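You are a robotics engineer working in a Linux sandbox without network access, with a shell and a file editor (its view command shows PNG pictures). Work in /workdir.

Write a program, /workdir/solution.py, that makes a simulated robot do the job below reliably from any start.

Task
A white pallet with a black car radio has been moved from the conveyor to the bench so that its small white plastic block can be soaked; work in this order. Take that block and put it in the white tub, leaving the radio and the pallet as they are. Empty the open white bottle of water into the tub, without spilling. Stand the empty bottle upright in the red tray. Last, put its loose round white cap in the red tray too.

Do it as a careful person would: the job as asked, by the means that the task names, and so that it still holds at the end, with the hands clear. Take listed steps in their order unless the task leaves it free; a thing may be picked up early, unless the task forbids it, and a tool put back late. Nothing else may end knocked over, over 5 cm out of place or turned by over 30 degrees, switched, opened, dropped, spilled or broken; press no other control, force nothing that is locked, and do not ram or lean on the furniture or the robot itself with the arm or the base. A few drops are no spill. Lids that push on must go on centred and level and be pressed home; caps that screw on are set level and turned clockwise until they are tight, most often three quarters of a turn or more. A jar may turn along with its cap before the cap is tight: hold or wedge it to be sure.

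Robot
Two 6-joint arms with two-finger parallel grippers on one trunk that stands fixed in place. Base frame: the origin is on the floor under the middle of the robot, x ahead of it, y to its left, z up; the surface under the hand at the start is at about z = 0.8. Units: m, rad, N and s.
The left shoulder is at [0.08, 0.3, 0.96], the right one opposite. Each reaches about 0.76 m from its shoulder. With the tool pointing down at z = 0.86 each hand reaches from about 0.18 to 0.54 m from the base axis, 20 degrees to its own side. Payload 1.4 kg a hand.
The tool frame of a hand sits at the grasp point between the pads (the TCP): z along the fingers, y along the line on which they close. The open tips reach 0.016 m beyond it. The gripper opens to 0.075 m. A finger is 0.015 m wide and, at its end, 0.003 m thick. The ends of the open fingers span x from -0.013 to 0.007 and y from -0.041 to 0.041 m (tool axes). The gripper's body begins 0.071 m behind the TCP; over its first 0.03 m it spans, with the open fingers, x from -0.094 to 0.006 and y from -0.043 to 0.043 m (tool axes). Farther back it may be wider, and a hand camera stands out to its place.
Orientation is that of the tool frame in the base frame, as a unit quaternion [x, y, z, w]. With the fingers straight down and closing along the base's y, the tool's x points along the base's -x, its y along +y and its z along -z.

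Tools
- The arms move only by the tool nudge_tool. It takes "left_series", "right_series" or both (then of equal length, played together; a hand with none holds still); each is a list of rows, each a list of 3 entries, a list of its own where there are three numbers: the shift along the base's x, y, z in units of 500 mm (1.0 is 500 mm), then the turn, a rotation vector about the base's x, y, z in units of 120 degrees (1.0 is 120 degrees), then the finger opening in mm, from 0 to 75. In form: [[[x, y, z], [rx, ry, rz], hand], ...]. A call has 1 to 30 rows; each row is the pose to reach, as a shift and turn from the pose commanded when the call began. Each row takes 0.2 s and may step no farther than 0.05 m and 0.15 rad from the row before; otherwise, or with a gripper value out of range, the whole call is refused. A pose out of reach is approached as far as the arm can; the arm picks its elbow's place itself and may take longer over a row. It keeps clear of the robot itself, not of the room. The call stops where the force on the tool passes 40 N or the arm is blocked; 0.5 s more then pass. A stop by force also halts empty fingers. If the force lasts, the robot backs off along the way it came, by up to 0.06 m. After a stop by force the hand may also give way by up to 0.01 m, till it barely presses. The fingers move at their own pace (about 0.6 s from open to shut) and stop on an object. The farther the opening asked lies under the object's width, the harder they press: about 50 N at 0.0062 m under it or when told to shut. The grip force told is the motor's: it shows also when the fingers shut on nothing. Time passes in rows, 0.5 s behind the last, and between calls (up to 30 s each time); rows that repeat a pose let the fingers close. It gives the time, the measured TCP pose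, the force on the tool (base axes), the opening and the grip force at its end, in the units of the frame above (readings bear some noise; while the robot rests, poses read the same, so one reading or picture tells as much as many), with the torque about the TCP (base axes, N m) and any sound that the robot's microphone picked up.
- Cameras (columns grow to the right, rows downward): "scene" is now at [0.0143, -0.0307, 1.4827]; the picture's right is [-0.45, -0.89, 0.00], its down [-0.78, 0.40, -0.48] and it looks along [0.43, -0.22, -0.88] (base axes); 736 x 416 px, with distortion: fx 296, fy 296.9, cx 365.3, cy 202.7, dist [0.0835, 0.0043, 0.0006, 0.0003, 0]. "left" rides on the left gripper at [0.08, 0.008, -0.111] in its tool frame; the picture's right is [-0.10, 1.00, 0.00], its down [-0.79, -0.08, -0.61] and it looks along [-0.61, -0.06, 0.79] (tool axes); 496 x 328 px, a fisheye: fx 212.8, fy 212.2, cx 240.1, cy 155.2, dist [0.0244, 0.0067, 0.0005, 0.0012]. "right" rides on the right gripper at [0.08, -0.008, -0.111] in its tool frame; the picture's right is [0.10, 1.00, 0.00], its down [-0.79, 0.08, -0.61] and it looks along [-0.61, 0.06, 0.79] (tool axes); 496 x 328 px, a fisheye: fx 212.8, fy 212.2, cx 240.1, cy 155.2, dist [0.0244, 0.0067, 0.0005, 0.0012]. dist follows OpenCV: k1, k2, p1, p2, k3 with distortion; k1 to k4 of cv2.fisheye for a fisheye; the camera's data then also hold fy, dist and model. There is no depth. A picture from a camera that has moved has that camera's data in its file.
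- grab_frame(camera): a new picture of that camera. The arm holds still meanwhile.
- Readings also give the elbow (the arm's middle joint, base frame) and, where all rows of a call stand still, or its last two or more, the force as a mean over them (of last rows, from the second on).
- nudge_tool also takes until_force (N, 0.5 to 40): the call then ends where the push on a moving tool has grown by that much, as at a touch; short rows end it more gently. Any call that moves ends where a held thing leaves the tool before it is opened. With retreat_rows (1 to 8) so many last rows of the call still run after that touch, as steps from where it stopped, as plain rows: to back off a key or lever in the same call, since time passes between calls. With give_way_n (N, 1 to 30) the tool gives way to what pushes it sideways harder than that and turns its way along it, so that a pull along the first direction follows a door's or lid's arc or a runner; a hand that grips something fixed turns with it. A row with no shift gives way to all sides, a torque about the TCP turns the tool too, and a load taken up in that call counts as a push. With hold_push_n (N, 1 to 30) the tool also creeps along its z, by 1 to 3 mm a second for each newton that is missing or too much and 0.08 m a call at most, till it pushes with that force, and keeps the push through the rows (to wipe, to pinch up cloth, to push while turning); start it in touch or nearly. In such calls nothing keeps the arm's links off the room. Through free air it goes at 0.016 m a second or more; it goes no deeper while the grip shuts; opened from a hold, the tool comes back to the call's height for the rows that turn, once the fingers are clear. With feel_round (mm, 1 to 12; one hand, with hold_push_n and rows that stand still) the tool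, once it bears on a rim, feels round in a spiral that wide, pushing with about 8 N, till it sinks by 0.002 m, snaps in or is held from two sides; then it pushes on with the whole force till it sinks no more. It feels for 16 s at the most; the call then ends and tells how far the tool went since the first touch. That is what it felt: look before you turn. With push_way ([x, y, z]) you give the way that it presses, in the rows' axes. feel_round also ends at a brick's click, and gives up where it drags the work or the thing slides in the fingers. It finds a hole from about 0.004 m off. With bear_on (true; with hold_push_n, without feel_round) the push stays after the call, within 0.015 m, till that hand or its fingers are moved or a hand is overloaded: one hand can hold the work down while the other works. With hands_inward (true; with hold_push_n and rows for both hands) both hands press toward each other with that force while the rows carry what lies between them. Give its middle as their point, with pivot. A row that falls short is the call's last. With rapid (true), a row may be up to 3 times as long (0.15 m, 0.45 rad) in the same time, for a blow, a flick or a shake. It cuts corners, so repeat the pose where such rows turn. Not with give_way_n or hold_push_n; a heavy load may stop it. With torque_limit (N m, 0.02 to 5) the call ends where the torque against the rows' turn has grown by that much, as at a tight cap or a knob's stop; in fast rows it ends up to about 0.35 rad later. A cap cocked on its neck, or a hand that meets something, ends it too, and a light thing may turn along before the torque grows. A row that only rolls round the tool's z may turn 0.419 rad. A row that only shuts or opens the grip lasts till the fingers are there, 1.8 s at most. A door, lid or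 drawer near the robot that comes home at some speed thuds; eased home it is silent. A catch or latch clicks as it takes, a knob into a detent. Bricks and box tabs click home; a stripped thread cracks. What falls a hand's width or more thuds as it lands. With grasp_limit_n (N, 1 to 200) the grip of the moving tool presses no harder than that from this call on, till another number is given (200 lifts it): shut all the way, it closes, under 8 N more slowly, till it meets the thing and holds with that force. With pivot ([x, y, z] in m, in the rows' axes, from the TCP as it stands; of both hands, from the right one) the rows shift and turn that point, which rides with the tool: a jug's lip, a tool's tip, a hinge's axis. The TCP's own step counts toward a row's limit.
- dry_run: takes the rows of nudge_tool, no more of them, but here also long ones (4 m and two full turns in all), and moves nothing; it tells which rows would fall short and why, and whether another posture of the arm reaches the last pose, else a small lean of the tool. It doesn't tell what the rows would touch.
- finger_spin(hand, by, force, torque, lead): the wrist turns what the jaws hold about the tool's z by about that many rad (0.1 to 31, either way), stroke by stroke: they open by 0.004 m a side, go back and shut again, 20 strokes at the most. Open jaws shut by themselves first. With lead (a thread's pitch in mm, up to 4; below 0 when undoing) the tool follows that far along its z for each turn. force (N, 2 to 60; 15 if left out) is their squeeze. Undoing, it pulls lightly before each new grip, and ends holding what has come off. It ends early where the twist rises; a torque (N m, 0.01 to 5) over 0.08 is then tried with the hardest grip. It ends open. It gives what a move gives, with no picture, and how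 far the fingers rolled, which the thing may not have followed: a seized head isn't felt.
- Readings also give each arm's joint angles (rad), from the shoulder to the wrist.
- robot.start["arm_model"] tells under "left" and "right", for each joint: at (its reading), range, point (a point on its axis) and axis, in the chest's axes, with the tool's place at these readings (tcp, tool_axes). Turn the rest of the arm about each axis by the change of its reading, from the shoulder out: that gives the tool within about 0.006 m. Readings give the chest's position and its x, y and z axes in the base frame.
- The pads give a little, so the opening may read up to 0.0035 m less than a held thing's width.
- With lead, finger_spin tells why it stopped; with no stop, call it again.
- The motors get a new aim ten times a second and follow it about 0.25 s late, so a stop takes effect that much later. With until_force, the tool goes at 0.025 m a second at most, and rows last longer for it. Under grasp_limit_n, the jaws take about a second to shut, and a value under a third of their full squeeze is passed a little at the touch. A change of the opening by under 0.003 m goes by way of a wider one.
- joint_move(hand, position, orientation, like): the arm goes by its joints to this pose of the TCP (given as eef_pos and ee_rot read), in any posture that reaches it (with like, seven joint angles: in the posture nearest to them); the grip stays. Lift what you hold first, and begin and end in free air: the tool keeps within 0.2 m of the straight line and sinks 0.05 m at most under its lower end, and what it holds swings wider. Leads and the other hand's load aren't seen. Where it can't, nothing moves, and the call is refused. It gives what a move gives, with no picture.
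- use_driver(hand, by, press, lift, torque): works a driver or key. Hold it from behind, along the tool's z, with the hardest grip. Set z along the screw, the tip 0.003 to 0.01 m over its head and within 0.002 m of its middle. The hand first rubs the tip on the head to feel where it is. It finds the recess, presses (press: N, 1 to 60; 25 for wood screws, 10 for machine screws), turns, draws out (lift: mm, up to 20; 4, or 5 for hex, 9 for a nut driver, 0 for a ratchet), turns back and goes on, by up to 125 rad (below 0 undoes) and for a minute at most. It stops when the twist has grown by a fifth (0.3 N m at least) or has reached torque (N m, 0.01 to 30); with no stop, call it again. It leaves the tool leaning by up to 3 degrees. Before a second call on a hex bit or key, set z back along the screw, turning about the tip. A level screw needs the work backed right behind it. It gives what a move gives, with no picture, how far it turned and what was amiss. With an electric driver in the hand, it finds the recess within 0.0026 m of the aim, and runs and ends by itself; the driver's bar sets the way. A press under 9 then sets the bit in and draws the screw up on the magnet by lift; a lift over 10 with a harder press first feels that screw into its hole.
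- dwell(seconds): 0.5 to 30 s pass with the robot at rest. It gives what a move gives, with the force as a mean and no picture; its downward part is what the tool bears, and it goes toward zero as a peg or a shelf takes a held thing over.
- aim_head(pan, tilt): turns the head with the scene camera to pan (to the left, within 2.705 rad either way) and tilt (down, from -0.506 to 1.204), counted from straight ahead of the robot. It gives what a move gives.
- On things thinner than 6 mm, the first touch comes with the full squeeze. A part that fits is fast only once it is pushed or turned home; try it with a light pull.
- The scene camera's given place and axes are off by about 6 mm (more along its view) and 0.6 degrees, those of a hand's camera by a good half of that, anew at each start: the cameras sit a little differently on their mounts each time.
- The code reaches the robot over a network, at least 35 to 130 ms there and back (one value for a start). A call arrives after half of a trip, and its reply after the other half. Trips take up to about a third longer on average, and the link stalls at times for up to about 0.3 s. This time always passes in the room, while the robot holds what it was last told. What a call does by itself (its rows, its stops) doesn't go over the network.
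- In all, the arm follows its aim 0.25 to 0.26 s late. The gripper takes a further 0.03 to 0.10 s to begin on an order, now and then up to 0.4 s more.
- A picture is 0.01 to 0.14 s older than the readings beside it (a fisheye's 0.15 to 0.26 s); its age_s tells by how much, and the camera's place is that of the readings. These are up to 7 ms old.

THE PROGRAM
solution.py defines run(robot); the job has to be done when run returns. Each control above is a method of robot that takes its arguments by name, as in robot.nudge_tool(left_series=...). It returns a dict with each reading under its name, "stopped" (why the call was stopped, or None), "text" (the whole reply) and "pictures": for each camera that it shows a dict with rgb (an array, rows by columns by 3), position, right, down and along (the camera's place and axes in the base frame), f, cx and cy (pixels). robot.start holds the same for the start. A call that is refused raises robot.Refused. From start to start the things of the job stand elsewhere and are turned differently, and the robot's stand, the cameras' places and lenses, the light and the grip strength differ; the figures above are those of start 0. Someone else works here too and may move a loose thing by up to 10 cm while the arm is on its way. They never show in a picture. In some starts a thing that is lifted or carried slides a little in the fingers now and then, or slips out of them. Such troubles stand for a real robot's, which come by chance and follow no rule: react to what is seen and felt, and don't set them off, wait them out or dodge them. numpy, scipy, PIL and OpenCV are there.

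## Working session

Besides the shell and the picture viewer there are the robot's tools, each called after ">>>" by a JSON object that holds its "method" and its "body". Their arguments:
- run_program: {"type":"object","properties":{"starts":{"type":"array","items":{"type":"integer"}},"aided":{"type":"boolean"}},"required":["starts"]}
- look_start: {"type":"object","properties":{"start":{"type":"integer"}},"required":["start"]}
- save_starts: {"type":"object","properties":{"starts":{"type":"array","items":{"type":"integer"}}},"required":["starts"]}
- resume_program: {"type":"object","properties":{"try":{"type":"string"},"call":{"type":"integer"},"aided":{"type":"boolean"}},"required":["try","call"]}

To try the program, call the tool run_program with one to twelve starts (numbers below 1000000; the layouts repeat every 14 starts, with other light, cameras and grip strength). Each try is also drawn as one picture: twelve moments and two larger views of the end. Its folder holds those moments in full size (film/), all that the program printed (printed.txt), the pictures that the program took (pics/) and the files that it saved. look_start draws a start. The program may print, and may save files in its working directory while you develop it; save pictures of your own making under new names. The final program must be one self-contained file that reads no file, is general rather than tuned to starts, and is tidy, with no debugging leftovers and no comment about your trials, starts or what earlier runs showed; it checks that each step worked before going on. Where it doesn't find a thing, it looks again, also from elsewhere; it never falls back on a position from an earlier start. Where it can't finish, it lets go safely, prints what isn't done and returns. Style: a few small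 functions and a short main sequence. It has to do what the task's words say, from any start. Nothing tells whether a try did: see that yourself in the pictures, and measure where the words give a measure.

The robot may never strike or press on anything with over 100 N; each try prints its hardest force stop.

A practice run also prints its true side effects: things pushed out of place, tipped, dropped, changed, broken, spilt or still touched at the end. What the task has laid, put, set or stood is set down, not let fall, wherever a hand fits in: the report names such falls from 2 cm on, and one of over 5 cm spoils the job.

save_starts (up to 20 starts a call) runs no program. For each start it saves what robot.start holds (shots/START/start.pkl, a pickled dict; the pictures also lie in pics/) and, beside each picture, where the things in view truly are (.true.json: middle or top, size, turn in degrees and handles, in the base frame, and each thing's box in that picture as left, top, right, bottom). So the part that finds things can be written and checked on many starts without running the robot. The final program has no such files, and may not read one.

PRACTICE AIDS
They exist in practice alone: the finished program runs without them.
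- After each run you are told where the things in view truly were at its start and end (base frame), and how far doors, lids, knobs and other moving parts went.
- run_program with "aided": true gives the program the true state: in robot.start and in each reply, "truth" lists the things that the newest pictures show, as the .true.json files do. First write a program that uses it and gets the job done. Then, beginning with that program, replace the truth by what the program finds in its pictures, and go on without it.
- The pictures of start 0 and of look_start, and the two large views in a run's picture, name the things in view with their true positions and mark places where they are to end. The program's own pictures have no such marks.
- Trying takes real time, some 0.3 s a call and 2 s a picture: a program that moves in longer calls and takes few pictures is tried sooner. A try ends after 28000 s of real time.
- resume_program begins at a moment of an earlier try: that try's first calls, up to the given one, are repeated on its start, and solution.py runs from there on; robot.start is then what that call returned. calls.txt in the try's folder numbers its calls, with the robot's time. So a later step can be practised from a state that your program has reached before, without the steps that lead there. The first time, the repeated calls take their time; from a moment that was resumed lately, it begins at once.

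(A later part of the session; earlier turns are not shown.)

```bash
cd /workdir; cat src/2_see.py
```

```text
# ---------------------------------------------------------------- seeing

def features(rgb, blur):
    """Layers: the edge's doubled direction (two), brightness, and two hues (cyan over red, green over blue)."""
    log = np.log(rgb.astype(np.float32) + 12)
    light = cv2.GaussianBlur(log.mean(2), (0, 0), blur - 0.4)
    cool = cv2.GaussianBlur(log[..., 1:].mean(2) - log[..., 0], (0, 0), blur)
    green = cv2.GaussianBlur(log[..., 1] - log[..., 2], (0, 0), blur)
    slopes = np.array([dx + 1j * dy for dy, dx in map(np.gradient, (light, 2.5 * cool))])
    strength = np.sqrt((abs(slopes)**2).sum(0)) + 1e-6
    edge = (slopes**2).sum(0) / strength / (cv2.GaussianBlur(strength, (0, 0), 2.5 * blur) + 0.006 / blur)
    return np.float32(np.dstack([edge.real, edge.imag, light - np.percentile(light, 85), cool, green]))


def sample(layers, pixels):
    """The layers at pixels (column + i row), layer first; all zero outside the picture."""
    table = np.resize(pixels.astype(np.complex64), (pixels.size // 512 + 1, 512))
    values = cv2.remap(layers, table.real, table.imag, cv2.INTER_LINEAR)
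    return values.reshape(table.size, -1)[:pixels.size].T.reshape(-1, *pixels.shape)


class View:
    """A picture with its camera, its features sharp and blurred, and the part of it that is clear to use."""

    def __init__(self, picture, shift=0.0):
        self.camera, self.position = picture, picture["position"] + shift
        self.axes = np.column_stack([picture[k] for k in ("right", "down", "along")])
        self.on_hand = picture["model"] == "fisheye"
        self.layers = {blur: features(picture["rgb"], blur) for blur in (1, 2.5)}
        rows, columns = np.indices(picture["rgb"].shape[:2])
        self.clear = np.float32(np.hypot(columns - picture["cx"], rows - picture["cy"]) < 1.12 * picture["f"])

    def pixels(self, points):
        x, y, z = np.moveaxis((points - self.position) @ self.axes, -1, 0)
        lens, off = self.camera, np.hypot(x, y) + 1e-9
        if self.on_hand:
            r, terms = np.arctan2(off, z), lens["dist"]
        else:
            r, terms = off / np.maximum(z, 0.05), lens["dist"][[0, 1, 4]]
        scale = r * np.polyval([*terms[::-1], 1.0], r * r) / off
        return lens["f"] * x * scale + lens["cx"] + 1j * (lens["fy"] * y * scale + lens["cy"])

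    def colours(self, points):
        return sample(self.layers[1], self.pixels(points))[2:]

    def hide(self, points):
        """Leave out the part of the picture that the hull of these points covers."""
        pixels = self.pixels(points.reshape(-1, 3))
        hull = cv2.convexHull(np.int32(np.c_[pixels.real, pixels.imag].round()))
        cv2.fillConvexPoly(self.clear, hull, 0)
        cv2.polylines(self.clear, [hull], True, 0, 9 if self.on_hand else 3)


def contour(view, name, poses):
    """The edges that a stack of poses of a thing would show. For each piece: the number of its pose, its middle
    and its run in the picture, and whether it belongs to the silhouette or only to the rim of the top."""
    corners, normals, offsets = mesh(name)
    eyes = poses.rot.inv().apply(view.position - poses.p)
    facing = np.int8(np.tensordot(eyes, normals, (1, 2)) > offsets)
    level, upright = np.diff(facing, axis=1), (np.roll(facing, 1, 2) - facing)[:, 1:-1]
    level[:, -1] += 2 * facing[:, -1] * facing[:, -2]
    kinds = np.concatenate([level, upright], 1).reshape(len(eyes), -1)
    starts = np.concatenate([corners, corners[:-1]]).reshape(-1, 3)
    ends = np.concatenate([np.roll(corners, -1, 1), corners[1:]]).reshape(-1, 3)
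    owner, piece = np.nonzero(kinds)
    axes, kind = poses.rot.as_matrix()[owner], kinds[owner, piece]
    a, b = (view.pixels(poses.p[owner] + np.einsum("nij,nj->ni", axes, p[piece])) for p in (starts, ends))
    return owner, (a + b) / 2, (b - a) * np.sign(kind), kind != 2


def match(view, name, poses, blur=1):
    """How well each of a stack of poses of a thing fits a picture: about 1 for the true one. Edges must run
    along its contour, and what lies inside must be red for the tray, else white and cooler than the bench."""
    owner, middle, run, outer = contour(view, name, poses)
    out = 1j * run / (abs(run) + 1e-9)
    on, inside, outside = (sample(view.layers[blur], middle + away * blur * out) for away in (0, -2.2, 2.2))
    length = abs(run) * sample(view.clear, middle)[0]

    def mean(values, share=1):
        total, seen, whole = (np.bincount(owner, x * share, len(poses.p)) for x in (values * length, length, abs(run)))
        return total / np.maximum(seen, (0.45 if view.on_hand else 0.75) * whole + 1e-9)

    score = mean(np.minimum(((on[0] + 1j * on[1]) * out.conj()**2).real / 1.8, 1))
    if name == "tray":
        return score + mean(0.5 * np.tanh((outside[3] - inside[3]) / 0.4) - 0.4 * (inside[3] > -0.4), outer)
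    tint = mean(np.tanh((inside[3] - outside[3]) / 0.035), outer)
    dark, gaudy = (-1.3 if view.on_hand else -0.6) - inside[2], 2 * np.hypot(inside[3], inside[4]) - 0.5
    score += 0.5 * (abs(tint) if name == "block" else tint) - mean(np.clip(4 * np.maximum(dark, gaudy), 0, 1), outer)
    if THINGS[name].hole and not (name == "bottle" and view.on_hand):
        light = view.colours(poses.points(THINGS[name].hole))[0]
        score += 0.25 * np.tanh((light[:, 1:].min(1) - light[:, 0]) / 0.2)
    return score


def search(view, name, clutter):
    """Where on the bench a picture shows a thing, or None."""
    small = SIZE[name][2] < 0.03
    step = 0.004 if small else 0.007
    spots = np.column_stack(grid(np.arange(0.27, 0.8, step), np.arange(-0.52, 0.46, step), [BENCH]))
    light, cool, _ = view.colours(spots + 0.7 * SIZE[name][2] * UP)
    cool -= np.percentile(cool[light > -0.25], 30)
    likely = cool < -0.4 if name == "tray" else (cool > 0.012) & (cool < 0.25) & (light > -0.6)
    if small:
        likely &= clutter_distance(clutter, spots) > 0.012
    if likely.sum() < 6:
        return None
    index, yaw = grid(np.flatnonzero(likely), [0] if name in ROUND else np.arange(0, 360 if small else 180, 15))

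    def poses(rows):
        return Pose(np.c_[rows[:, :2], np.full(len(rows), BENCH)], turn(rows[:, 2]))

    parts = np.array_split(np.c_[spots[index, :2], yaw], 6 + len(yaw) // 5000)
    score, row = best(maximise(lambda rows: match(view, name, poses(rows)), seeds, [0.005, 0.005, 8], 8, count=100)
                      for seeds in parts)
    debug('search', name, round(score, 2), row)
    return poses(row[None])[0] if score > THINGS[name].least_match else None


def refine(view, name, expected, shifts, turns):
    """The pose near the expected one that fits a hand's picture best, and its score. The thing is looked for
    within those shifts along, and turns about, the base's axes."""
    middle, spread = SIZE[name][2] / 2 * UP, np.r_[shifts, turns]

    def poses(rows):
        rot = Rot.from_rotvec(rows[:, 3:], degrees=True) * expected.rot
        return Pose(expected.points([middle]) + rows[:, :3] - rot.apply(middle), rot)

    def merit(blur):
        return lambda rows: match(view, name, poses(rows), blur) - 0.05 * dot(rows, rows / spread**2)

    fine = np.r_[[0.007] * 3, np.array(turns) / 3]
    rough = [maximise(merit(2.5), seeds, fine, 8)[1] for seeds in np.split(scatter(spread, 20000), 5)]
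    score, row = best(maximise(merit(1), row + scatter(fine, 1500), fine / 1.5, 14) for row in rough)
    return score, poses(row[None])[0]


def map_clutter(view):
    """The dark or gaudy things on the bench, as a height and a map of the distance to what stands that high.
    A wide dark patch is a radio's face, with its case behind it and its flat pallet round it."""
    x, y = np.meshgrid(*(np.arange(*span, MAP_STEP) for span in MAP), indexing="ij")
    points = np.dstack([x, y, np.full_like(x, BENCH + 0.035)])
    colours = view.colours(points)
    middle = (abs(x - 0.5) < 0.12) & (abs(y) < 0.45) & (colours[0] > -0.25)
    light, cool, green = (layer - np.median(layer[middle]) for layer in colours)
    bench = ndimage.binary_opening((abs(light) < 0.2) & (np.hypot(cool, green) < 0.05), iterations=3)
    beyond_edge = np.maximum.accumulate(bench) & (sample(view.clear, view.pixels(points))[0] > 0.9)
    dark = ndimage.binary_fill_holes(ndimage.binary_closing(beyond_edge & (light < -0.8), iterations=2))
    faces = ndimage.binary_opening(dark & (abs(cool) < 0.4), np.ones((20, 20)))
    faces = ndimage.binary_dilation(faces, iterations=12, mask=dark)
    to_tall = ndimage.distance_transform_edt(~ndimage.binary_dilation(faces, [[0], [1], [1]], 25), MAP_STEP)
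    low = beyond_edge & ((light < -0.65) | (np.hypot(cool, green) > 0.25)) & (to_tall > 0.07)
    return [(0.155, to_tall), (0.06, ndimage.distance_transform_edt(~ndimage.binary_opening(low), MAP_STEP) - 0.005)]


def clutter_distance(clutter, points):
    cells = [(points[..., k] - MAP[k][0]) / MAP_STEP for k in (0, 1)]
    return np.min([prism(ndimage.map_coordinates(across, cells, order=1, mode="nearest"), points[..., 2] - BENCH - top)
                   for top, across in clutter], axis=0)


def tub_shade(view, tub):
    """How dark and blue the inside of the tub is; water adds to both."""
    spots = np.column_stack(grid(np.linspace(-0.045, 0.045, 19), np.linspace(-0.028, 0.028, 13), [0.028]))
    light, cool, _ = view.colours(tub.points(spots))
    return np.mean(2 * cool - light)


def camera_error(view, hand, width):
    """How far a hand's camera sits from its given place (tool frame), by where it shows the dark finger tips."""
    tip = np.array([(-0.021, 0, -0.005), (-0.005, 0, 0.015), (0.006, 0, 0.015), (0.006, 0.002, 0.015), (0.006, 0.01, -0.02)])
    line = np.vstack([np.linspace(a, b, 6, endpoint=False) for a, b in zip(tip, tip[1:])]) + [0, width / 2, 0]

    def contrast(errors, side):
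        pixels = view.pixels(hand.points(line * [1, side, 1] - errors[:, None]))
        run = np.diff(pixels)
        middle, across, weights = pixels[:, :-1] + run / 2, side * 1j * run / abs(run), np.sqrt(abs(run))
        outside, inside = (sample(view.layers[1], middle + away * across)[2] for away in (-1, 1))
        return dot(np.tanh(outside - inside), weights) / weights.sum(1)

    spread = np.array([0.01, 0.008, 0.012])
    score, error = maximise(lambda rows: contrast(rows, 1) + contrast(rows, -1), scatter(spread, 2000), spread / 4)
    debug('camera', round(score, 2), error * 1000)
    return error if score > 0.4 and all(abs(error) < 1.2 * spread) else np.zeros(3)
```

```bash
cd /workdir; cat src/3_arm.py
```

```text
# ---------------------------------------------------------------- arms

class Arm:
    def __init__(self, robot, side):
        self.robot, self.side, self.sign = robot, side, 1 if side == "left" else -1
        self.reply, self.opening = robot.start, 75
        self.held, self.grip = None, None      # what it holds, and that thing's pose in the tool frame

    def pose(self):
        return Pose(self.reply[self.side + "_eef_pos"], Rot.from_quat(self.reply[self.side + "_ee_rot"]))

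    def width(self):
        return self.reply[self.side + "_width"]

    def picture(self):
        return self.robot.grab_frame(camera=self.side)["pictures"][self.side]

    def move(self, *waypoints, step=0.03, angle=0.1, rest=0, **options):
        """Go from the measured pose through the waypoints; this also takes up the joints' sag."""
        origin = self.pose()
        path = interpolate([origin, *waypoints] + [waypoints[-1]] * rest, step, angle)
        for first in range(0, len(path.p), 30):
            part = path[first:first + 30]
            shifts = (part.p - origin.p) / 0.5
            turns = (part.rot * origin.rot.inv()).as_rotvec(degrees=True) / 120
            rows = [[s.tolist(), t.tolist(), self.opening] for s, t in zip(shifts, turns)]
            self.reply = self.robot.nudge_tool(**{self.side + "_series": rows}, **options)
            origin = part[-1]
            self.check_hold()
            if self.reply["stopped"]:
                raise Trouble(f"the {self.side} arm was stopped: {self.reply['stopped']}")

    def settle(self, goal, within=0.003, tries=2):
        for _ in range(tries):
            if np.linalg.norm(self.pose().p - goal.p) > within:
                self.move(goal, step=0.015)
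        if np.linalg.norm(self.pose().p - goal.p) > 0.015:
            raise Trouble(f"the {self.side} hand does not get to its place")

    def set_opening(self, opening, **options):
        self.opening = opening
        self.move(self.pose(), rest=2, **options)

    def check_hold(self):
        if self.held and not -0.007 < self.width() - SIZE[self.held][0] < 0.006:
            lost, self.held = self.held, None
            raise Trouble(f"the {lost} is not in the fingers")

    def posture(self, hand):
        """For a stack of tool poses: the margin to the joints' limits (rad) and points along the wrist."""
        base, upper, fore = np.array([0.06, 0.3 * self.sign, 0.96]), 0.264, 0.2523
        wrist = hand.p + hand.rot.apply([-0.0436, 0.0, -0.1665])
        out = (wrist - base) * [1, 1, 0]
        out /= np.linalg.norm(out, axis=1, keepdims=True)
        across, fingers, back = np.cross(UP, out), hand.axis(2), -hand.axis(0)
        pitch = np.arctan2(-fingers[:, 2], dot(fingers, out))
        top = out * np.sin(pitch)[:, None] + UP * np.cos(pitch)[:, None]
        yaw = np.arcsin(np.clip(dot(fingers, across), -1, 1))
        roll = np.arctan2(dot(back, np.cross(top, fingers)), dot(back, top))
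        knuckle = wrist - 0.074 * np.cross(across, top)
        r, h = dot(knuckle - base, out) - 0.02, knuckle[:, 2] - base[2]
        span = np.hypot(r, h)
        rise = np.arctan2(h, r) + np.arccos(np.clip((upper**2 + span**2 - fore**2) / (2 * upper * span), -1, 1))
        droop = np.arctan2(upper * np.sin(rise) - h, r - upper * np.cos(rise)) + 0.24
        elbow = base + out * (0.02 + upper * np.cos(rise))[:, None] + UP * upper * np.sin(rise)[:, None]
        margin = np.min([1.536 - abs(pitch - droop), 1.45 - abs(yaw), 2.06 - abs(roll),
                         10 * (upper + fore - span), 2.9 - rise - droop], axis=0)
        links = [wrist + 0.05 * top, (wrist + knuckle) / 2, knuckle, 0.7 * knuckle + 0.3 * elbow]
        return margin, np.stack(links, 1)


def hand_balls(opening, held=None, grip=None):
    """The hand, its camera and a held bottle as balls (x, y, z, radius) in the tool frame."""
    finger = [(0.013, 0.003, (-0.009, 0.003)), (0.0, 0.005, (0.002, -0.014)), (-0.01, 0.006, (0.001, -0.022)),
              (-0.02, 0.007, (0.0, -0.034)), (-0.035, 0.010, (-0.003, -0.025, -0.047)),
              (-0.052, 0.013, (-0.006, -0.033, -0.06, -0.082))]
    balls = [(x, side * (opening / 2 + r - 0.001), z, r) for z, r, xs in finger for x in xs for side in (-1, 1)]
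    balls += [(x, y, -0.07, 0.015) for x in (-0.008, -0.044, -0.08) for y in (-0.03, 0.0, 0.03)]
    balls += [(-0.083, 0, -0.09, 0.015), (-0.044, 0, -0.1, 0.032), (-0.044, 0, -0.15, 0.034)]
    balls += [(x, 0, -0.122, 0.01) for x in (0.01, 0.035, 0.06)] + [(0.087, 0, -0.121, 0.022)]
    if held == "bottle":
        foot = [(0.02 * x, 0.02 * y, 0.01) for x, y in ((1, 0), (0, 1), (-1, 0), (0, -1))]
        balls += [(*p, 0.012) for p in grip.points(np.array(foot))]
        balls += [(*p, 0.03) for p in grip.points(np.outer([0.03, 0.06, 0.09], UP))]
    elif held:
        balls += [(*p, 0.012) for p in grip.points(np.array([[-0.012, 0, 0.009], [0.012, 0, 0.009]]))]
    return np.array(balls)


# ---------------------------------------------------------------- planning

def prism(across, above):
    """Signed distance to an upright solid, from the distances to its outline and to its top."""
    return np.hypot(np.maximum(across, 0), np.maximum(above, 0)) + np.minimum(np.maximum(across, above), 0)


def outline_distance(name, pose, points):
    local = (points - pose.p) @ pose.rot.as_matrix()
    if name in ROUND:
        return np.hypot(local[..., 0], local[..., 1]) - SIZE[name][0] / 2
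    return prism(abs(local[..., 0]) - SIZE[name][0] / 2, abs(local[..., 1]) - SIZE[name][1] / 2)


def free_space(scene, points, skip=(), soft=None):
    """Distance from points to the bench and what stands on it; the soft thing may be come closer to."""
    height = points[..., 2] - BENCH
    distance = height + 0.012
    cells = [(points[..., k] - MAP[k][0]) / MAP_STEP for k in (0, 1)]
    for top, layer in scene.clutter:
        across = ndimage.map_coordinates(layer, cells, order=1, mode="nearest")
        distance = np.minimum(distance, prism(across, height - top))
    for name, pose in scene.things.items():
        if name in skip:
            continue
        across, above = outline_distance(name, pose, points), height - SIZE[name][2]
        if name == "bottle":
            gap = np.minimum(prism(across, above + 0.035), prism(across + 0.013, above))
        else:
            gap = prism(abs(across + 0.002) - 0.002 if name in ("tub", "tray") else across, above)
        distance = np.minimum(distance, gap + (0.007 if name == soft else 0))
    return distance


def clearance(scene, arm, hands, balls, **options):
    """Room round the arm (m) for a stack of tool poses, less a toll near the joints' limits."""
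    margin, links = arm.posture(hands)
    room = np.full(len(margin), -1.0)
    ok = margin > 0
    if ok.any():
        points = np.concatenate([hands[ok].points(balls[:, :3]), links[ok]], 1)
        radii = np.r_[balls[:, 3], [0.042] * links.shape[1]]
        room[ok] = (free_space(scene, points, **options) - radii).min(1)
    return np.minimum(room, 0.03) - 0.08 * np.maximum(0.15 - margin, 0)


def plan_grasp(scene, arm, name):
    """The best tool pose for taking a thing, and its merit."""
    thing = scene.things[name]
    if name == "bottle":
        heading, lean = grid(np.arange(-110, 111, 5.0), np.arange(56, 81, 3.0))
        hands = Pose(np.tile(thing.p + BOTTLE_GRIP * UP, (len(lean), 1)), tool(heading, lean))
        liking = -4e-4 * abs(lean - 65)
    else:
        headings = np.arange(-120, 121, 10.0) if name == "cap" else thing.yaw() + np.array([90.0, -90.0])
        heading, lean = grid(headings, np.arange(15, 51, 5.0))
        rot = tool(heading, lean)
        hands = Pose(thing.p + 0.014 * UP - rot.apply(PINCH), rot)
        liking = -2e-4 * abs(lean - (25 if name == "cap" else 38))
    balls = hand_balls(0.075 if name != "cap" else 0.06)
    room = np.minimum(clearance(scene, arm, hands, balls, skip=[name]),
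                      clearance(scene, arm, hands.shifted(-0.05 * hands.axis(2)), balls, skip=[name]) + 0.005)
    merit = room + liking + 0.004 * np.minimum(arm.posture(hands)[0], 0.8)
    return hands[merit.argmax()], merit.max()


def plan_release(scene, arm, name, grip, box):
    """The best tool pose for setting a flat thing down in a box, and its merit. The thing may be tipped a little."""
    half = np.array(SIZE[box][:2]) / 2 - 0.022
    limits = np.array([*half, 0.003, 150, 15, 20])
    balls = hand_balls(SIZE[name][0] + 0.008, name, grip)
    ahead = turn(-grip.inv().yaw() + 180)

    def hands(rows):
        x, y, lift, heading, bank, rock = np.clip(rows, -limits, limits).T
        rot = Rot.from_euler("ZXY", np.c_[heading, bank, rock], degrees=True) * ahead
        edge = abs(rot.as_matrix()[:, 2, :2]) @ SIZE[name][:2] / 2
        spots = scene.things[box].points(np.c_[x, y, FLOOR + 0.003 + lift + edge])
        return Pose(spots, rot) * grip.inv()

    def merit(rows):
        poses = hands(rows)
        room = np.minimum(clearance(scene, arm, poses, balls, skip=[name], soft=box),
                          clearance(scene, arm, poses.shifted(0.06 * UP), balls, skip=[name]))
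        toll = 0.5 * ((poses * grip).p[:, 2] - BENCH - FLOOR) + 0.02 * np.hypot(rows[:, 0], rows[:, 1]) + 5e-5 * abs(rows[:, 4:]).sum(1)
        return room - toll + 0.003 * np.minimum(arm.posture(poses)[0], 0.6)

    best, value = maximise(merit, scatter(limits, 3000), limits / 3, rounds=10)
    return hands(best[None])[0], value


def plan_stand(scene, arm):
    """The tool pose that stands the held bottle in that corner of the tray which leaves the cap most room."""
    flat = tool(0.0, 25.0).inv()
    cap_grip = Pose(PINCH - flat.apply(0.014 * UP), flat)
    best = []
    for foot in scene.things["tray"].points(np.column_stack(grid([-0.032, 0.032], [-0.007, 0.007], [FLOOR]))):
        headings = np.arange(-110, 111, 5.0)
        lean = np.degrees(np.arccos(-arm.grip.inv().axis(2)[2]))
        rot = tool(headings, lean)
        hands = Pose(foot - rot.apply(arm.grip.p), rot)
        merit = np.min([clearance(scene, arm, hands.shifted(by), hand_balls(0.075), skip=["bottle"])
                        for by in (0, 0.07 * UP, -0.06 * hands.axis(2))], axis=0)
        merit += 0.004 * np.minimum(arm.posture(hands)[0], 0.8)
        later = Scene({**scene.things, "bottle": Pose(foot, turn(0.0))}, scene.clutter)
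        best.append((min(merit.max(), plan_release(later, arm, "cap", cap_grip, "tray")[1]), hands[merit.argmax()]))
    return max(best, key=lambda option: option[0])[1]


TILTS = np.array([55, 68, 78, 85, 92, 99, 106, 114, 122, 130.0])


def plan_pour(scene, arm):
    """Tool poses that tip the held bottle step by step with its mouth low over the tub."""
    tub = scene.things["tub"]
    lean = np.degrees(np.arccos(-arm.grip.inv().axis(2)[2]))
    mouth = arm.grip.points(SIZE["bottle"][2] * UP[None])[0]
    ways, sides, heights = np.arange(-180, 180, 10.0), np.r_[-55:-14:10, 15:56:10], np.arange(0.1, 0.2, 0.01)
    way, side, tilt, height = grid(ways, sides, TILTS, heights)
    rot = turn(way, tilt) * tool(side, lean)
    throw = np.interp(tilt, [55, 80, 105, 125], [0.0, 0.02, 0.02, 0.003])
    lips = tub.p + height[:, None] * UP - throw[:, None] * turn(way).apply([1.0, 0, 0])
    hands = Pose(lips - rot.apply(mouth), rot)
    room = clearance(scene, arm, hands, hand_balls(0.06, "bottle", arm.grip), skip=["bottle"])
    cost = (height + 5 * np.maximum(0.029 - room, 0)).reshape(-1, len(TILTS), len(heights))
    level = cost.argmin(2)
    cost = cost.min(2)
    way, side = grid(ways, sides)
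    total = cost.mean(1) + 0.5 * cost.max(1) + 0.03 * np.sin(np.radians(way - tub.yaw()))**2 + 2e-4 * abs(side)
    best = total.argmin()
    if cost[best].max() > 0.3:
        raise Trouble("there is no room to pour")
    debug('pour', way[best], side[best], heights[level[best]], cost[best].max())
    return [hands[(best * len(TILTS) + k) * len(heights) + level[best, k]] for k in range(len(TILTS))]


def travel(scene, arm, goal, skip=()):
    """Take the hand to a pose in the open by the lowest path that is clear."""
    here, balls, paths = arm.pose(), hand_balls(arm.width(), arm.held, arm.grip), []
    for level in np.arange(0.88, 1.15, 0.03):
        for inward in (0.0, 0.06, 0.12):
            rise, drop = (p.shifted(max(level - p.p[2], 0) * UP) for p in (here, goal))
            middle = interpolate([rise, drop], 0.02, 0.05)
            middle = middle[len(middle.p) // 2].shifted([-inward, 0, 0])
            room = clearance(scene, arm, interpolate([here, rise, middle, drop, goal], 0.02, 0.1), balls,
                             skip=[arm.held, *skip])
            merit = room.min() + 0.5 * room.mean() - 0.02 * (level + inward)
            paths.append((merit, room.min(), [rise, middle, drop, goal]))
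    merit, room, waypoints = max(paths, key=lambda path: path[0])
    debug('travel', room, waypoints[1].p)
    arm.move(*waypoints)
```

```bash
cd /workdir; cat src/4_skills.py; cat src/9_debug.py; ls old/src_aided; cat old/src_aided/2_stub.py
```

```text
# ---------------------------------------------------------------- skills

def parking(arm):
    return Pose([0.30, 0.55 * arm.sign, 1.05], tool(45.0 * arm.sign, 40.0))


def aim(arm, name, expected, goal, offsets):
    """Close in on a goal by the offsets, each time moving the goal with the thing as the hand's camera sees it."""
    for offset in offsets:
        arm.move(goal.shifted(offset), step=0.02)
        seen = sight(arm, name, expected)
        goal, expected = seen * expected.inv() * goal, seen
    return goal, expected


def take(scene, arm, name, goal):
    back = -goal.axis(2) if name == "bottle" else (UP - goal.axis(2)) / np.linalg.norm(UP - goal.axis(2))
    offsets = [0.1 * back + 0.05 * UP, 0.065 * back, 0.03 * back] if name == "bottle" else [0.08 * back, 0.03 * back]
    arm.opening = 60 if name == "cap" else 75
    travel(scene, arm, goal.shifted(offsets[0]))
    goal, seen = aim(arm, name, scene.things[name], goal, offsets)
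    arm.move(goal, step=0.01)
    debug('grasp err', (arm.pose().p - goal.p) * 1000)
    arm.settle(goal, tries=1)
    log('final', arm.picture(), arm, name, seen)
    arm.set_opening(0, grasp_limit_n=40)
    debug('closed err', (arm.pose().p - goal.p) * 1000, arm.width())
    arm.held, arm.grip = name, arm.pose().inv() * seen
    arm.grip.p[1] = 0.0
    arm.check_hold()
    arm.move(arm.pose().shifted((0.09 if name == "bottle" else 0.05) * UP), step=0.015)
    arm.grip = sight_held(arm)


def let_go(arm, opening, retreat):
    arm.held = None
    arm.set_opening(opening)
    log('released', arm.picture(), arm)
    arm.move(arm.pose().shifted(retreat), step=0.015)
    log('retreated', arm.picture(), arm)


def transfer(scene, arms, name, box):
    """Set a flat thing down in a box, with the hand that has most room for it."""
    options = []
    for arm in arms:
        grasp, merit = plan_grasp(scene, arm, name)
        release = plan_release(scene, arm, name, grasp.inv() * scene.things[name], box)
        options.append((min(merit, release[1] + 0.01), arm, grasp))
    merit, arm, grasp = max(options, key=lambda option: option[0])
    debug('transfer', name, arm.side, merit)
    take(scene, arm, name, grasp)
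    goal = plan_release(scene, arm, name, arm.grip, box)[0]
    travel(scene, arm, goal.shifted(0.075 * UP))
    goal = aim(arm, box, scene.things[box], goal, [0.075 * UP])[0]
    arm.move(goal, step=0.012)
    arm.settle(goal, tries=1)
    debug('release err', (arm.pose().p - goal.p) * 1000, 'foot', (arm.pose() * arm.grip).p)
    sight_held(arm)
    let_go(arm, round(SIZE[name][0] * 1000) + 9, 0.08 * UP)


def pour(scene, arm):
    poses = plan_pour(scene, arm)
    log('liftscene', arm.robot.grab_frame(camera="scene")["pictures"]["scene"], arm)
    travel(scene, arm, poses[0])
    arm.settle(poses[0])
    sight(arm, "tub", scene.things["tub"])
    log('pourscene', arm.robot.grab_frame(camera="scene")["pictures"]["scene"], arm)
    for k, pose in enumerate(poses[1:]):
        arm.move(pose, step=0.01, angle=0.025)
        if k in (3, 8):
            log('pouring', arm.picture(), arm, 'bottle', arm.pose() * arm.grip)
    arm.robot.dwell(seconds=3)
    arm.move(*poses[-2::-1], angle=0.08)


def stand(scene, arm):
    arm.grip = sight_held(arm)
    goal = plan_stand(scene, arm)
    travel(scene, arm, goal.shifted(0.08 * UP))
    arm.settle(goal.shifted(0.08 * UP))
    sight(arm, "tray", scene.things["tray"])
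    log('standscene', arm.robot.grab_frame(camera="scene")["pictures"]["scene"], arm)
    arm.move(goal, step=0.012)
    arm.settle(goal.shifted(-0.002 * UP), tries=1)
    sight_held(arm)
    let_go(arm, 75, -0.07 * goal.axis(2) + 0.03 * UP)


def run(robot):
    arms = left, right = Arm(robot, "left"), Arm(robot, "right")
    for arm in arms:
        arm.move(Pose(arm.pose().p + 0.1 * UP, tool(0.0, 15.0)), parking(arm))

    for pan, tilt in ((0.45, 1.1), (-0.45, 0.85)):
        robot.aim_head(pan=pan, tilt=tilt)
        log('survey2', robot.grab_frame(camera="scene")["pictures"]["scene"])

    def job(scene):
        take(scene, right, "bottle", plan_grasp(scene, right, "bottle")[0])
        pour(scene, right)
        stand(scene, right)

    for step in (lambda s: transfer(s, arms, "block", "tub"), job, lambda s: transfer(s, arms, "cap", "tray")):
        for attempt in range(3):
            scene = survey(robot)
            try:
                step(scene)
                break
            except Trouble as trouble:
                debug("TROUBLE", trouble)
            finally:
                for arm in arms:
                    if np.linalg.norm(arm.pose().p - parking(arm).p) > 0.03:
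                        try:
                            arm.opening = 75
                            travel(scene, arm, parking(arm))
                        except Trouble as trouble:
                            debug("TROUBLE parking", trouble)
                            travel(scene, arm, parking(arm))
    survey(robot)


import pickle
np.set_printoptions(precision=3,suppress=True,linewidth=200)
LOG=[]; TRUTH={}; RAW={}; CLOCK=[0]
NAMES={'small white edge block':'block','sponge tub':'tub','rinse water bottle':'bottle','lid':'cap','reject tray':'tray'}
DBG=open('debug.txt','w')
def debug(*a): print('  [%.1f]'%CLOCK[0],*a,file=DBG,flush=True)
def pk(p): return None if p is None else (p.p,p.rot.as_quat())
def log(tag,pic,arm=None,name=None,expected=None,seen=None):
    LOG.append(dict(tag=tag,pic=pic,name=name,clock=CLOCK[0],expected=pk(expected),seen=pk(seen),truth=dict(RAW),side=arm and arm.side,hand=arm and pk(arm.pose()),width=arm and arm.width(),held=arm and arm.held,grip=arm and pk(arm.grip)))
class Spy:
    def __init__(s,robot): s.robot=robot; s.start=robot.start; s.Refused=robot.Refused; s.note(robot.start)
    def note(s,r):
        CLOCK[0]=r.get('clock',CLOCK[0])
        for t in r.get('truth',[]):
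            if t['name'] in NAMES and 'centre' in t:
                n=NAMES[t['name']]; old=RAW.get(n); RAW[n]=t
                if old and np.linalg.norm(np.subtract(old['centre'],t['centre']))>.004 and t['foot_top_z'][0]<.81 and old['foot_top_z'][0]<.81: debug('TRUTH',n,old['centre'],'->',t['centre'],t['tilt'])
                TRUTH[n]=Pose([*t['centre'][:2],t['foot_top_z'][0]],turn(t['yaw']+(90 if n=='tray' else 0)))
    def __getattr__(s,k):
        def call(**kw):
            r=getattr(s.robot,k)(**kw); s.note(r)
            extra=[l for l in r['text'].split('\n') if not l.startswith(('clock','left_','right_','chest','head','taken','left joints','right joints'))]
            if extra and k!='dry_run': debug(k,extra)
            return r
        return call
_run=run
def run(robot):
    try: _run(Spy(robot))
    finally: pickle.dump(LOG,open('log.pkl','wb'))
1_head.py
2_see.py
2_stub.py
3_arm.py
4_skills.py
9_debug.py
ROUND=('cap','bottle'); MAP=((0.15,0.95),(-0.6,0.6)); MAP_STEP=0.004
class Scene:
    def __init__(s,t,c): s.things,s.clutter=t,c
CAP0=[]
def survey(robot):
    robot.aim_head(pan=0.0,tilt=0.95)
    r=robot.grab_frame(camera='scene'); log('survey',r['pictures']['scene'])
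    th=dict(TRUTH)
    if not CAP0: CAP0.append(th['cap'].p)
    X,Y=np.meshgrid(np.arange(*MAP[0],MAP_STEP),np.arange(*MAP[1],MAP_STEP),indexing='ij'); c=CAP0[0]
    box=lambda x,y,a,b:(abs(X-c[0]-x)<a/2)&(abs(Y-c[1]-y)<b/2)
    d=lambda m:ndimage.distance_transform_edt(~m)*MAP_STEP
    return Scene(th,[(.15,d(box(.145,.14,.04,.25)|box(.225,.14,.2,.18))),(.06,d(box(.217,-.37,.07,.22)|box(.32,-.42,.1,.22)))])
def sight(arm,name,expected):
    log('sight',arm.picture(),arm,name,expected)
    if np.linalg.norm(TRUTH[name].p-expected.p)>.025: raise Trouble(name+' moved')
    return Pose(TRUTH[name].p,expected.rot)
def sight_held(arm):
    log('held',arm.picture(),arm,arm.held,arm.pose()*arm.grip)
    return arm.grip
```

```bash
cd /workdir; cat t_see.py; echo ------; cat t_glob.py; echo -----; cat t_hand.py; echo -----; cat data.py; echo ----; cat util.py; echo ----; cat testplan.py
```

```text
import sys,time; sys.path.insert(0,'/workdir')
from data import *
DBG=[]
def debug(*a): DBG.append(a)
def log(*a,**k): pass
exec(open('src/1_head.py').read()); exec(open('src/2_see.py').read())
np.set_printoptions(precision=2,suppress=True,linewidth=200)
P=lambda a:Pose(a[0],Rot.from_quat(a[1]))
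def tpose(n,t):
    z=t['centre'][2]-(.007 if t['tilt']>30 else SIZE[n][2]/2)
    return Pose([*t['centre'][:2],z],turn(t['yaw']+(90 if n in('tray','block') else 0)))
def stack(p): return Pose(p.p[None],Rot.concatenate([p.rot]))
def draw(view,items,k=3):
    im=cv2.resize(view.camera['rgb'][:,:,::-1],None,fx=k,fy=k,interpolation=cv2.INTER_CUBIC)
    for n,p,c in items:
        for q in contour(view,n,stack(p))[1]: cv2.circle(im,np.int32(((np.array([q.real,q.imag])+.5)*k-.5)*16),14,c,-1,cv2.LINE_AA,4)
    return im
------
exec(open('t_see.py').read())
from util import ortho
def work(a):
    n,k,l=a; v=View(l['pic']); line=f'{n[4:]:8}{k:2} '; cl=None; t0=time.time(); shade=0
    for name in THINGS:
        p=tpose(name,l['truth'][name])
        if name=='cap': cl=map_clutter(v); v.clear[:]=1; v.hide(B)
        keep=v.clear.copy()
        v.hide(p.points(mesh(name)[0].reshape(-1,3)*[1,1,1]+np.array([[.02,.02,0],[-.02,.02,0],[.02,-.02,0],[-.02,-.02,0]])[:,None])) ; DBG.append((0,0,0,[0,0])); search(v,name,cl); bad=DBG[-1]; v.clear=keep
        q=search(v,name,cl); g=DBG[-1]
        err=np.linalg.norm((np.array(g[3][:2])-p.p[:2]))
        line+=f'| {name[:3]} {g[2]:.2f}{"X" if err>.03 else " "}{bad[2]:.2f}'+(f'({bad[3][0]:.2f},{bad[3][1]:.2f})' if bad[2]>THINGS[name].least_match-.03 else ' '*12)
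        q=q or p
        if name=='tub': shade=tub_shade(v,q)
        if name=='bottle': B=q.points(mesh(name)[0])
        v.hide(q.points(mesh(name)[0]))
    im=ortho(l['pic'],.835,MAP[0],MAP[1],MAP_STEP)[:,:,::-1].copy()
    for (top,d),c in zip(cl,((255,0,255),(0,255,255))):
        m=np.uint8(d<=0)[::-1,::-1].copy(); cv2.drawContours(im,cv2.findContours(m,cv2.RETR_LIST,cv2.CHAIN_APPROX_NONE)[0],-1,c,1)
    return line+f' shade {shade:.2f}',label(cv2.resize(im,None,fx=1.25,fy=1.25),n+f' {k}')
if __name__=='__main__':
    from multiprocessing import Pool
    jobs=[]
    for n,L in logs(sys.argv[1]):
        S=[l for l in L if l['tag']=='survey']
        jobs+=[(n,k,S[k]) for k in map(int,sys.argv[2:])]
    t0=time.time(); R=Pool(2).map(work,jobs)
    for r in R: print(r[0])
    tile([r[1] for r in R[::len(sys.argv)-2]],4)
    print(time.time()-t0)
-----
exec(open('t_see.py').read())
P=lambda a:Pose(a[0],Rot.from_quat(a[1]))
def views(l,target):
    out=[]
    hand=P(l['hand']); w=l['width']/2
    for blur in (2.5,1.0):
        v=View(l['pic'],blur)
        for side in (-1,1):
            v.hide(hand.points(np.array([(x,side*(w+y),z) for x,y,z in [(-.013,0,.018),(.007,0,.018),(.007,.005,.018),(.007,0,-.06),(.007,.032,-.05),(-.07,0,-.05),(-.02,0,0)]])))
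        if l['held'] and l['held']!=target: v.hide((hand*P(l['grip'])).points(mesh(l['held'])[0].reshape(-1,3)*[1.15,1.15,1.1]))
        out.append(v)
    return out
def fit(l,name,exp):
    vs=views(l,name); mid=SIZE[name][2]/2*UP; c=exp.points(mid[None])[0]
    cam=l['pic']; fwd=(c-cam['position'])*[1,1,0]; fwd/=np.linalg.norm(fwd); A=np.array([fwd,np.cross(UP,fwd),UP])
    def poses(r):
        rot=Rot.from_rotvec(r[:,3:]@A,degrees=True)*exp.rot
        return Pose(c+r[:,:3]@A-rot.apply(mid),rot)
    sp=np.array([.03,.025,.03,5,8,6]); prior=np.array([.08,.08,.06,12,14,14])
    f=lambda v:(lambda r:match(v,name,poses(r))-.2*((r/prior)**2).sum(1))
    out=[]
    for seeds in np.split(scatter(sp,12000),4):
        b,s=maximise(f(vs[0]),seeds,sp/4,8,keep=20,count=250)
        out.append(maximise(f(vs[1]),b+scatter(sp/4,1500),sp/6,14,keep=20,count=200))
    b,s=max(out,key=lambda o:o[1])
    return b,s,poses(b[None])[0],vs[1],A
def work(a):
    n,i,l=a; name=l['name']; t=tpose(name,l['truth'][name]); t0=time.time()
    if l['held']==name: t=P(l['expected'])
    b,s,q,v,A=fit(l,name,t); h=P(l['hand'])
    away=max(fit(l,name,t.shifted(d@A))[1] for d in ([0,.07,0],[0,-.07,0],[.08,0,0])) if l['tag']=='sight' and len(sys.argv)>1 else 0
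    im=draw(v,[(name,q,(0,255,255))],1); im[v.clear==0]//=2
    return dict(away=away,n=n,i=i,tag=l['tag'],name=name,b=b,s=s,parts=match(v,name,stack(q),True)[0][0],im=label(im,f'{n[4:]} {i} {l["tag"]} {name} {s:.2f}'),q=(q.p,q.rot.as_quat()),lean=np.degrees(np.arccos(-h.axis(2)[2])),t=time.time()-t0,held=l['held'],A=A)
if __name__=='__main__':
    from multiprocessing import Pool
    jobs=[(n,i,l) for n,L in logs() for i,l in enumerate(L) if l['tag']=='sight' or l['name']=='bottle' and l['tag'] in('held','final')]
    R=Pool(2).map(work,jobs); pickle.dump(R,open('v/hand.pkl','wb'))
-----
import pickle,glob,numpy as np,cv2
def logs(pat='00[67]*'):
    for d in sorted(glob.glob('/workdir/runs/'+pat),key=lambda d:(d.split('/')[-1][:3],int(d.split('start')[-1].split('_')[0]))):
        try: L=pickle.load(open(d+'/log.pkl','rb'))
        except Exception: continue
        yield d.split('/')[-1],L
def tile(H,cols,out='v/a.png'):
    H=list(H)
    while len(H)%cols: H.append(H[0]*0)
    cv2.imwrite(out,np.vstack([np.hstack(H[i:i+cols]) for i in range(0,len(H),cols)]))
def label(im,t):
    im=np.ascontiguousarray(im); cv2.putText(im,t,(4,im.shape[0]-6),0,.5,(0,0,0),3); cv2.putText(im,t,(4,im.shape[0]-6),0,.5,(0,255,255),1); return im
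----
import pickle,json,cv2,numpy as np
def start(s): return pickle.load(open(f'/workdir/shots/{s}/start.pkl','rb'))
def truth(s):
    seen={}
    for c in ['scene','left','right']:
        for t in json.load(open(f'/workdir/shots/{s}/pics/000_{c}.true.json'))['things']:
            if 'centre' in t: seen.setdefault(t['name'],t)
    return seen
def loadpic(path):
    c=json.load(open(path.replace('.png','.json')))
    c={k:(np.array(v) if isinstance(v,list) else v) for k,v in c.items()}
    c['rgb']=cv2.imread(path)[:,:,::-1].copy()
    return c
def project(cam,P):
    P=np.asarray(P,float); d=P-cam['position']
    x,y,z=d@cam['right'],d@cam['down'],d@cam['along']
    k=cam['dist']
    if cam['model']=='fisheye':
        r=np.hypot(x,y)+1e-12; t=np.arctan2(r,z)
        td=t*(1+k[0]*t**2+k[1]*t**4+k[2]*t**6+k[3]*t**8)
        u,v=x/r*td,y/r*td
    else:
        a,b=x/z,y/z; r2=a*a+b*b; g=1+k[0]*r2+k[1]*r2**2+k[4]*r2**3
        u=a*g+2*k[2]*a*b+k[3]*(r2+2*a*a); v=b*g+k[2]*(r2+2*b*b)+2*k[3]*a*b
    return np.stack([cam['f']*u+cam['cx'],cam['fy']*v+cam['cy']],-1)
def ortho(cam,z=0.8,x=(0.25,0.85),y=(-0.5,0.45),res=0.001):
    X,Y=np.meshgrid(np.arange(x[1],x[0],-res),np.arange(y[1],y[0],-res),indexing='ij')
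    uv=project(cam,np.stack([X,Y,np.full_like(X,z)],-1)).astype(np.float32)
    return cv2.remap(cam['rgb'],uv[...,0],uv[...,1],cv2.INTER_CUBIC)
def wire(t):
    c=np.array(t['centre']); s=np.array(t['size']); a=np.radians(t['yaw'])
    R=np.array([[np.cos(a),-np.sin(a),0],[np.sin(a),np.cos(a),0],[0,0,1]])
    if t['name'] in('lid','rinse water bottle'):
        u=np.linspace(0,2*np.pi,40)
        ring=lambda r,z:np.c_[r*np.cos(u),r*np.sin(u),0*u+z]+c
        if t['name']=='lid': return [ring(s[0]/2,-s[2]/2),ring(s[0]/2,s[2]/2)]
        return [ring(s[0]/2,-s[2]/2),ring(s[0]/2,-s[2]/2+.11),ring(.013,s[2]/2)]
    q=np.array([[1,1],[1,-1],[-1,-1],[-1,1],[1,1]])*s[:2]/2
    q=np.vstack([np.linspace(q[i],q[i+1],8) for i in range(4)])
    return [np.c_[q,np.full(len(q),z)]@R.T+c for z in(-s[2]/2,s[2]/2)]
def overlay(cam,things,k=2):
    im=cv2.resize(cam['rgb'][:,:,::-1],None,fx=k,fy=k,interpolation=cv2.INTER_CUBIC)
    for t in things:
        if 'size' not in t or 'centre' not in t: continue
        for w in wire(t):
            cv2.polylines(im,[np.int32(((project(cam,w)+.5)*k-.5)*16)],False,(0,255,255),1,cv2.LINE_AA,4)
    return im
def sheet(run,idx=None,cols=3,k=1.0,out='v/a.png'):
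    L=pickle.load(open(f'/workdir/runs/{run}/log.pkl','rb'))
    if idx is None:
        print([(i,l['tag'],l['name'],round(l['clock'])) for i,l in enumerate(L)]); return L
    H=[]
    for i in idx:
        l=L[i]; im=l['pic']['rgb'][:,:,::-1]
        if im.shape[1]>500: im=cv2.resize(im[110:274,244:492],(496,328),interpolation=cv2.INTER_CUBIC)
        im=cv2.resize(im,None,fx=k,fy=k,interpolation=cv2.INTER_CUBIC).copy()
        cv2.putText(im,f"{i} {l['tag']} {l['name']} {l['clock']:.0f}",(5,im.shape[0]-8),0,.55,(0,255,255),2); H.append(im)
    while len(H)%cols: H.append(H[0]*0)
    cv2.imwrite(out,np.vstack([np.hstack(H[i:i+cols]) for i in range(0,len(H),cols)]))
----
import sys,time; sys.path.insert(0,'/workdir')
from util import *
exec(open('src/1_head.py').read())
ROUND=('cap','bottle'); MAP=((0.15,0.95),(-0.6,0.6)); MAP_STEP=0.004
class Scene:
    def __init__(s,t,c): s.things,s.clutter=t,c
D=[]
def debug(*a): D.append(a)
exec(open('src/3_arm.py').read())
np.set_printoptions(precision=3,suppress=True,linewidth=200)
N={'small white edge block':'block','sponge tub':'tub','rinse water bottle':'bottle','lid':'cap','reject tray':'tray'}
def scene(s):
    T=truth(s); th={n:Pose([*T[k]['centre'][:2],.8],turn(T[k]['yaw']+(90 if n=='tray' else 0))) for k,n in N.items()}
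    X,Y=np.meshgrid(np.arange(*MAP[0],MAP_STEP),np.arange(*MAP[1],MAP_STEP),indexing='ij'); c=th['cap'].p
    box=lambda x,y,a,b:(abs(X-c[0]-x)<a/2)&(abs(Y-c[1]-y)<b/2)
    d=lambda m:ndimage.distance_transform_edt(~m)*MAP_STEP
    return Scene(th,[(.15,d(box(.145,.14,.04,.25)|box(.225,.14,.2,.18))),(.06,d(box(.217,-.37,.07,.22)|box(.32,-.42,.1,.22)))])
class R: start=None
def desc(h): return 'head %.0f lean %.0f'%(h.yaw()+180,np.degrees(np.arccos(-h.axis(2)[2])))
if __name__=='__main__':
  for s in range(14):
    S=scene(s); L,Rr=Arm(R,'left'),Arm(R,'right'); t0=time.time()
    h,m=plan_grasp(S,L,'block'); h2,m2=plan_release(S,L,'block',h.inv()*S.things['block'],'tub')
    print(s,'block',desc(h),'%.3f'%m,'->',desc(h2),h2.p[2].round(3),'%.3f'%m2,end=' | ')
    h,m=plan_grasp(S,Rr,'bottle'); Rr.grip=h.inv()*S.things['bottle']; print('bottle',desc(h),'%.3f'%m,end=' ')
    h=plan_stand(S,Rr); print('->',desc(h),end=' | ')
    S2=Scene({**S.things,'bottle':h*Rr.grip},S.clutter)
    h,m=plan_grasp(S2,Rr,'cap'); h2,m2=plan_release(S2,Rr,'cap',h.inv()*S.things['cap'],'tray')
    print('cap',desc(h),'%.3f'%m,'->',desc(h2),h2.p[2].round(3),'%.3f'%m2)
    print('      ',*D[0],'|',*D[-1]); D.clear()
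  print(time.time()-t0)
```

```bash
cd /workdir; ls runs; cat runs/007_start11/printed.txt | head -30; cat runs/007_start11/debug.txt | head -60; ls shots/0 shots/0/pics; cat shots/0/pics/*scene.true.json | head -150
```

```text
002_start0
003_start13
004_start2
005_start2
006_start0
006_start1
006_start2
007_start10
007_start11
007_start12
007_start3
007_start4
007_start5
007_start6
007_start7
007_start8
007_start9
  [11.4] transfer block left 0.019398627345658972
  [11.4] travel 0.03 [0.402 0.355 0.963]
  [19.0] grasp err [-3.292 -0.1    7.814]
  [21.7] closed err [ 1.508 -6.     6.314] 0.0493
  [23.1] travel 0.018371425642137146 [0.484 0.079 0.94 ]
  [30.2] release err [-0.446 -2.179  1.828] foot [ 0.574 -0.033  0.817]
  [31.6] TRUTH block [0.574, -0.023, 0.818] -> [0.576, -0.024, 0.813] 0
  [33.4] travel 0.03 [0.31  0.268 0.996]
  [40.5] travel 0.03 [ 0.471 -0.325  1.012]
  [49.9] grasp err [1.  0.8 1.5]
  [51.7] closed err [2.5 0.7 1.9] 0.0592
  [54.1] TRUTH bottle [0.694, -0.043, 0.874] -> [0.678, -0.048, 0.874] 0
  [54.1] nudge_tool ['stopped in row 6 (right hand): the held thing left the tool; the commanded pose is now the measured one']
  [54.1] TROUBLE the bottle is not in the fingers
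  [54.1] travel -0.013566130182786334 [ 0.487 -0.312  1.004]
  [61.1] travel 0.03 [ 0.472 -0.323  1.012]
  [70.4] grasp err [0.3 0.5 0.9]
  [72.2] closed err [ 1.3 -0.2  2.4] 0.0575
  [73.9] TRUTH block [0.576, -0.024, 0.813] -> [0.571, -0.024, 0.813] 0
  [73.9] TRUTH tub [0.57, -0.03, 0.82] -> [0.565, -0.03, 0.82] 0
  [73.9] pour -50.0 35 [0.16 0.13 0.12 0.11 0.1  0.11 0.11 0.12 0.12 0.12] 0.15999999999999998
  [73.9] travel 0.012951723846560195 [ 0.601 -0.019  0.944]
  [78.2] TRUTH block [0.571, -0.024, 0.813] -> [0.558, -0.005, 0.813] 0
  [78.2] TRUTH tub [0.565, -0.03, 0.82] -> [0.559, -0.018, 0.82] 0
  [104.7] travel 0.02661596899126911 [ 0.514 -0.152  0.971]
  [115.4] TRUTH bottle [0.492, -0.295, 0.88] -> [0.499, -0.288, 0.878] 0
  [117.2] travel 0.03 [ 0.373 -0.454  0.999]
  [123.1] transfer cap right 0.01616337428237108
  [123.1] travel 0.03 [ 0.369 -0.228  0.973]
  [132.5] grasp err [ 0.322 -1.056  0.272]
  [134.9] TRUTH cap [0.45, 0.06, 0.808] -> [0.45, 0.066, 0.808] 0
  [134.9] closed err [ 0.822 -0.956 -0.028] 0.0283
  [136.8] travel 0.01026846589163197 [ 0.459 -0.095  0.895]
  [145.1] release err [-1.575 -0.128 -2.634] foot [ 0.477 -0.24   0.812]
  [146.5] TRUTH cap [0.473, -0.233, 0.819] -> [0.474, -0.236, 0.812] 0
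  [148.3] travel 0.019789120345601402 [ 0.382 -0.4    1.012]
shots/0:
pics
start.pkl

shots/0/pics:
000_left.json
000_left.png
000_left.true.json
000_right.json
000_right.png
000_right.true.json
000_scene.json
000_scene.png
000_scene.true.json
{"time_s": 0.0, "things": [{"name": "small white edge block", "centre": [0.472, 0.142, 0.809], "size": [0.05, 0.026, 0.018], "yaw": -90.0, "tilt": 0, "foot_top_z": [0.8, 0.818], "box": [211, 204, 237, 224]}, {"name": "sponge tub", "centre": [0.584, -0.073, 0.82], "size": [0.13, 0.09, 0.04], "yaw": 178.0, "tilt": 0, "foot_top_z": [0.8, 0.84], "box": [266, 124, 313, 175]}, {"name": "rinse water bottle", "centre": [0.562, -0.177, 0.874], "size": [0.06, 0.06, 0.148], "yaw": 12.0, "tilt": 0, "foot_top_z": [0.8, 0.948], "box": [312, 105, 337, 154]}, {"name": "reject tray", "top": [0.405, -0.222, 0.804], "size": [0.104, 0.154], "yaw": 58.0}, {"name": "lid", "centre": [0.4, 0.01, 0.808], "size": [0.03, 0.03, 0.016], "yaw": -90.0, "tilt": 0, "foot_top_z": [0.8, 0.816], "box": [278, 209, 291, 222]}, {"name": "reject tray", "centre": [0.405, -0.222, 0.827], "size": [0.11, 0.16, 0.055], "yaw": 58.0, "tilt": 0, "foot_top_z": [0.8, 0.855], "box": [341, 144, 388, 207]}, {"name": "radio volume knob", "centre": [0.52, 0.248, 0.855], "handles": [[0.519, 0.248, 0.855]], "moves": "turns", "axis": [0.99, 0.0, -0.14], "pivot": [0.526, 0.248, 0.854], "now": 0.0, "shut_open": [0.0, 270.0], "box": [154, 201, 172, 214]}, {"name": "radio mute key", "centre": [0.532, 0.256, 0.888], "handles": [[0.529, 0.256, 0.888]], "moves": "slides", "axis": [0.98, -0.11, -0.14], "now": -0.0, "shut_open": [0.0, 0.001], "box": [147, 194, 156, 201]}, {"name": "radio aux key", "centre": [0.534, 0.256, 0.904], "handles": [[0.532, 0.256, 0.904]], "moves": "slides", "axis": [0.98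, -0.11, -0.14], "now": -0.0, "shut_open": [0.0, 0.001], "box": [137, 190, 151, 196]}, {"name": "radio test key", "centre": [0.53, 0.237, 0.888], "handles": [[0.528, 0.237, 0.888]], "moves": "slides", "axis": [0.99, -0.09, -0.14], "now": -0.0, "shut_open": [0.0, 0.001], "box": [152, 192, 166, 199]}, {"name": "radio fm key", "centre": [0.536, 0.256, 0.92], "handles": [[0.534, 0.256, 0.92]], "moves": "slides", "axis": [0.98, -0.11, -0.14], "now": -0.0, "shut_open": [0.0, 0.001], "box": [132, 185, 146, 194]}, {"name": "radio disc key", "centre": [0.532, 0.237, 0.904], "handles": [[0.53, 0.237, 0.904]], "moves": "slides", "axis": [0.99, -0.09, -0.14], "now": -0.0, "shut_open": [0.0, 0.001], "box": [148, 187, 161, 195]}, {"name": "radio am key", "centre": [0.534, 0.237, 0.92], "handles": [[0.532, 0.237, 0.92]], "moves": "slides", "axis": [0.99, -0.09, -0.14], "now": -0.0, "shut_open": [0.0, 0.001], "box": [142, 183, 156, 190]}, {"name": "radio lower left soft key", "centre": [0.527, 0.211, 0.881], "handles": [[0.525, 0.211, 0.881]], "moves": "slides", "axis": [0.99, -0.06, -0.14], "now": -0.0, "shut_open": [0.0, 0.001], "box": [168, 190, 179, 197]}, {"name": "radio power key", "centre": [0.538, 0.246, 0.936], "handles": [[0.535, 0.246, 0.936]], "moves": "slides", "axis": [0.99, -0.1, -0.14], "now": -0.0, "shut_open": [0.0, 0.001], "box": [127, 179, 151, 188]}, {"name": "radio upper left soft key", "centre": [0.53, 0.211, 0.902], "handles": [[0.528, 0.211, 0.902]], "moves": "slides", "axis": [0.99, -0.06, -0.14], "now": -0.0, "shut_open": [0.0, 0.001], "box": [162, 185, 173, 192]}]}
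```

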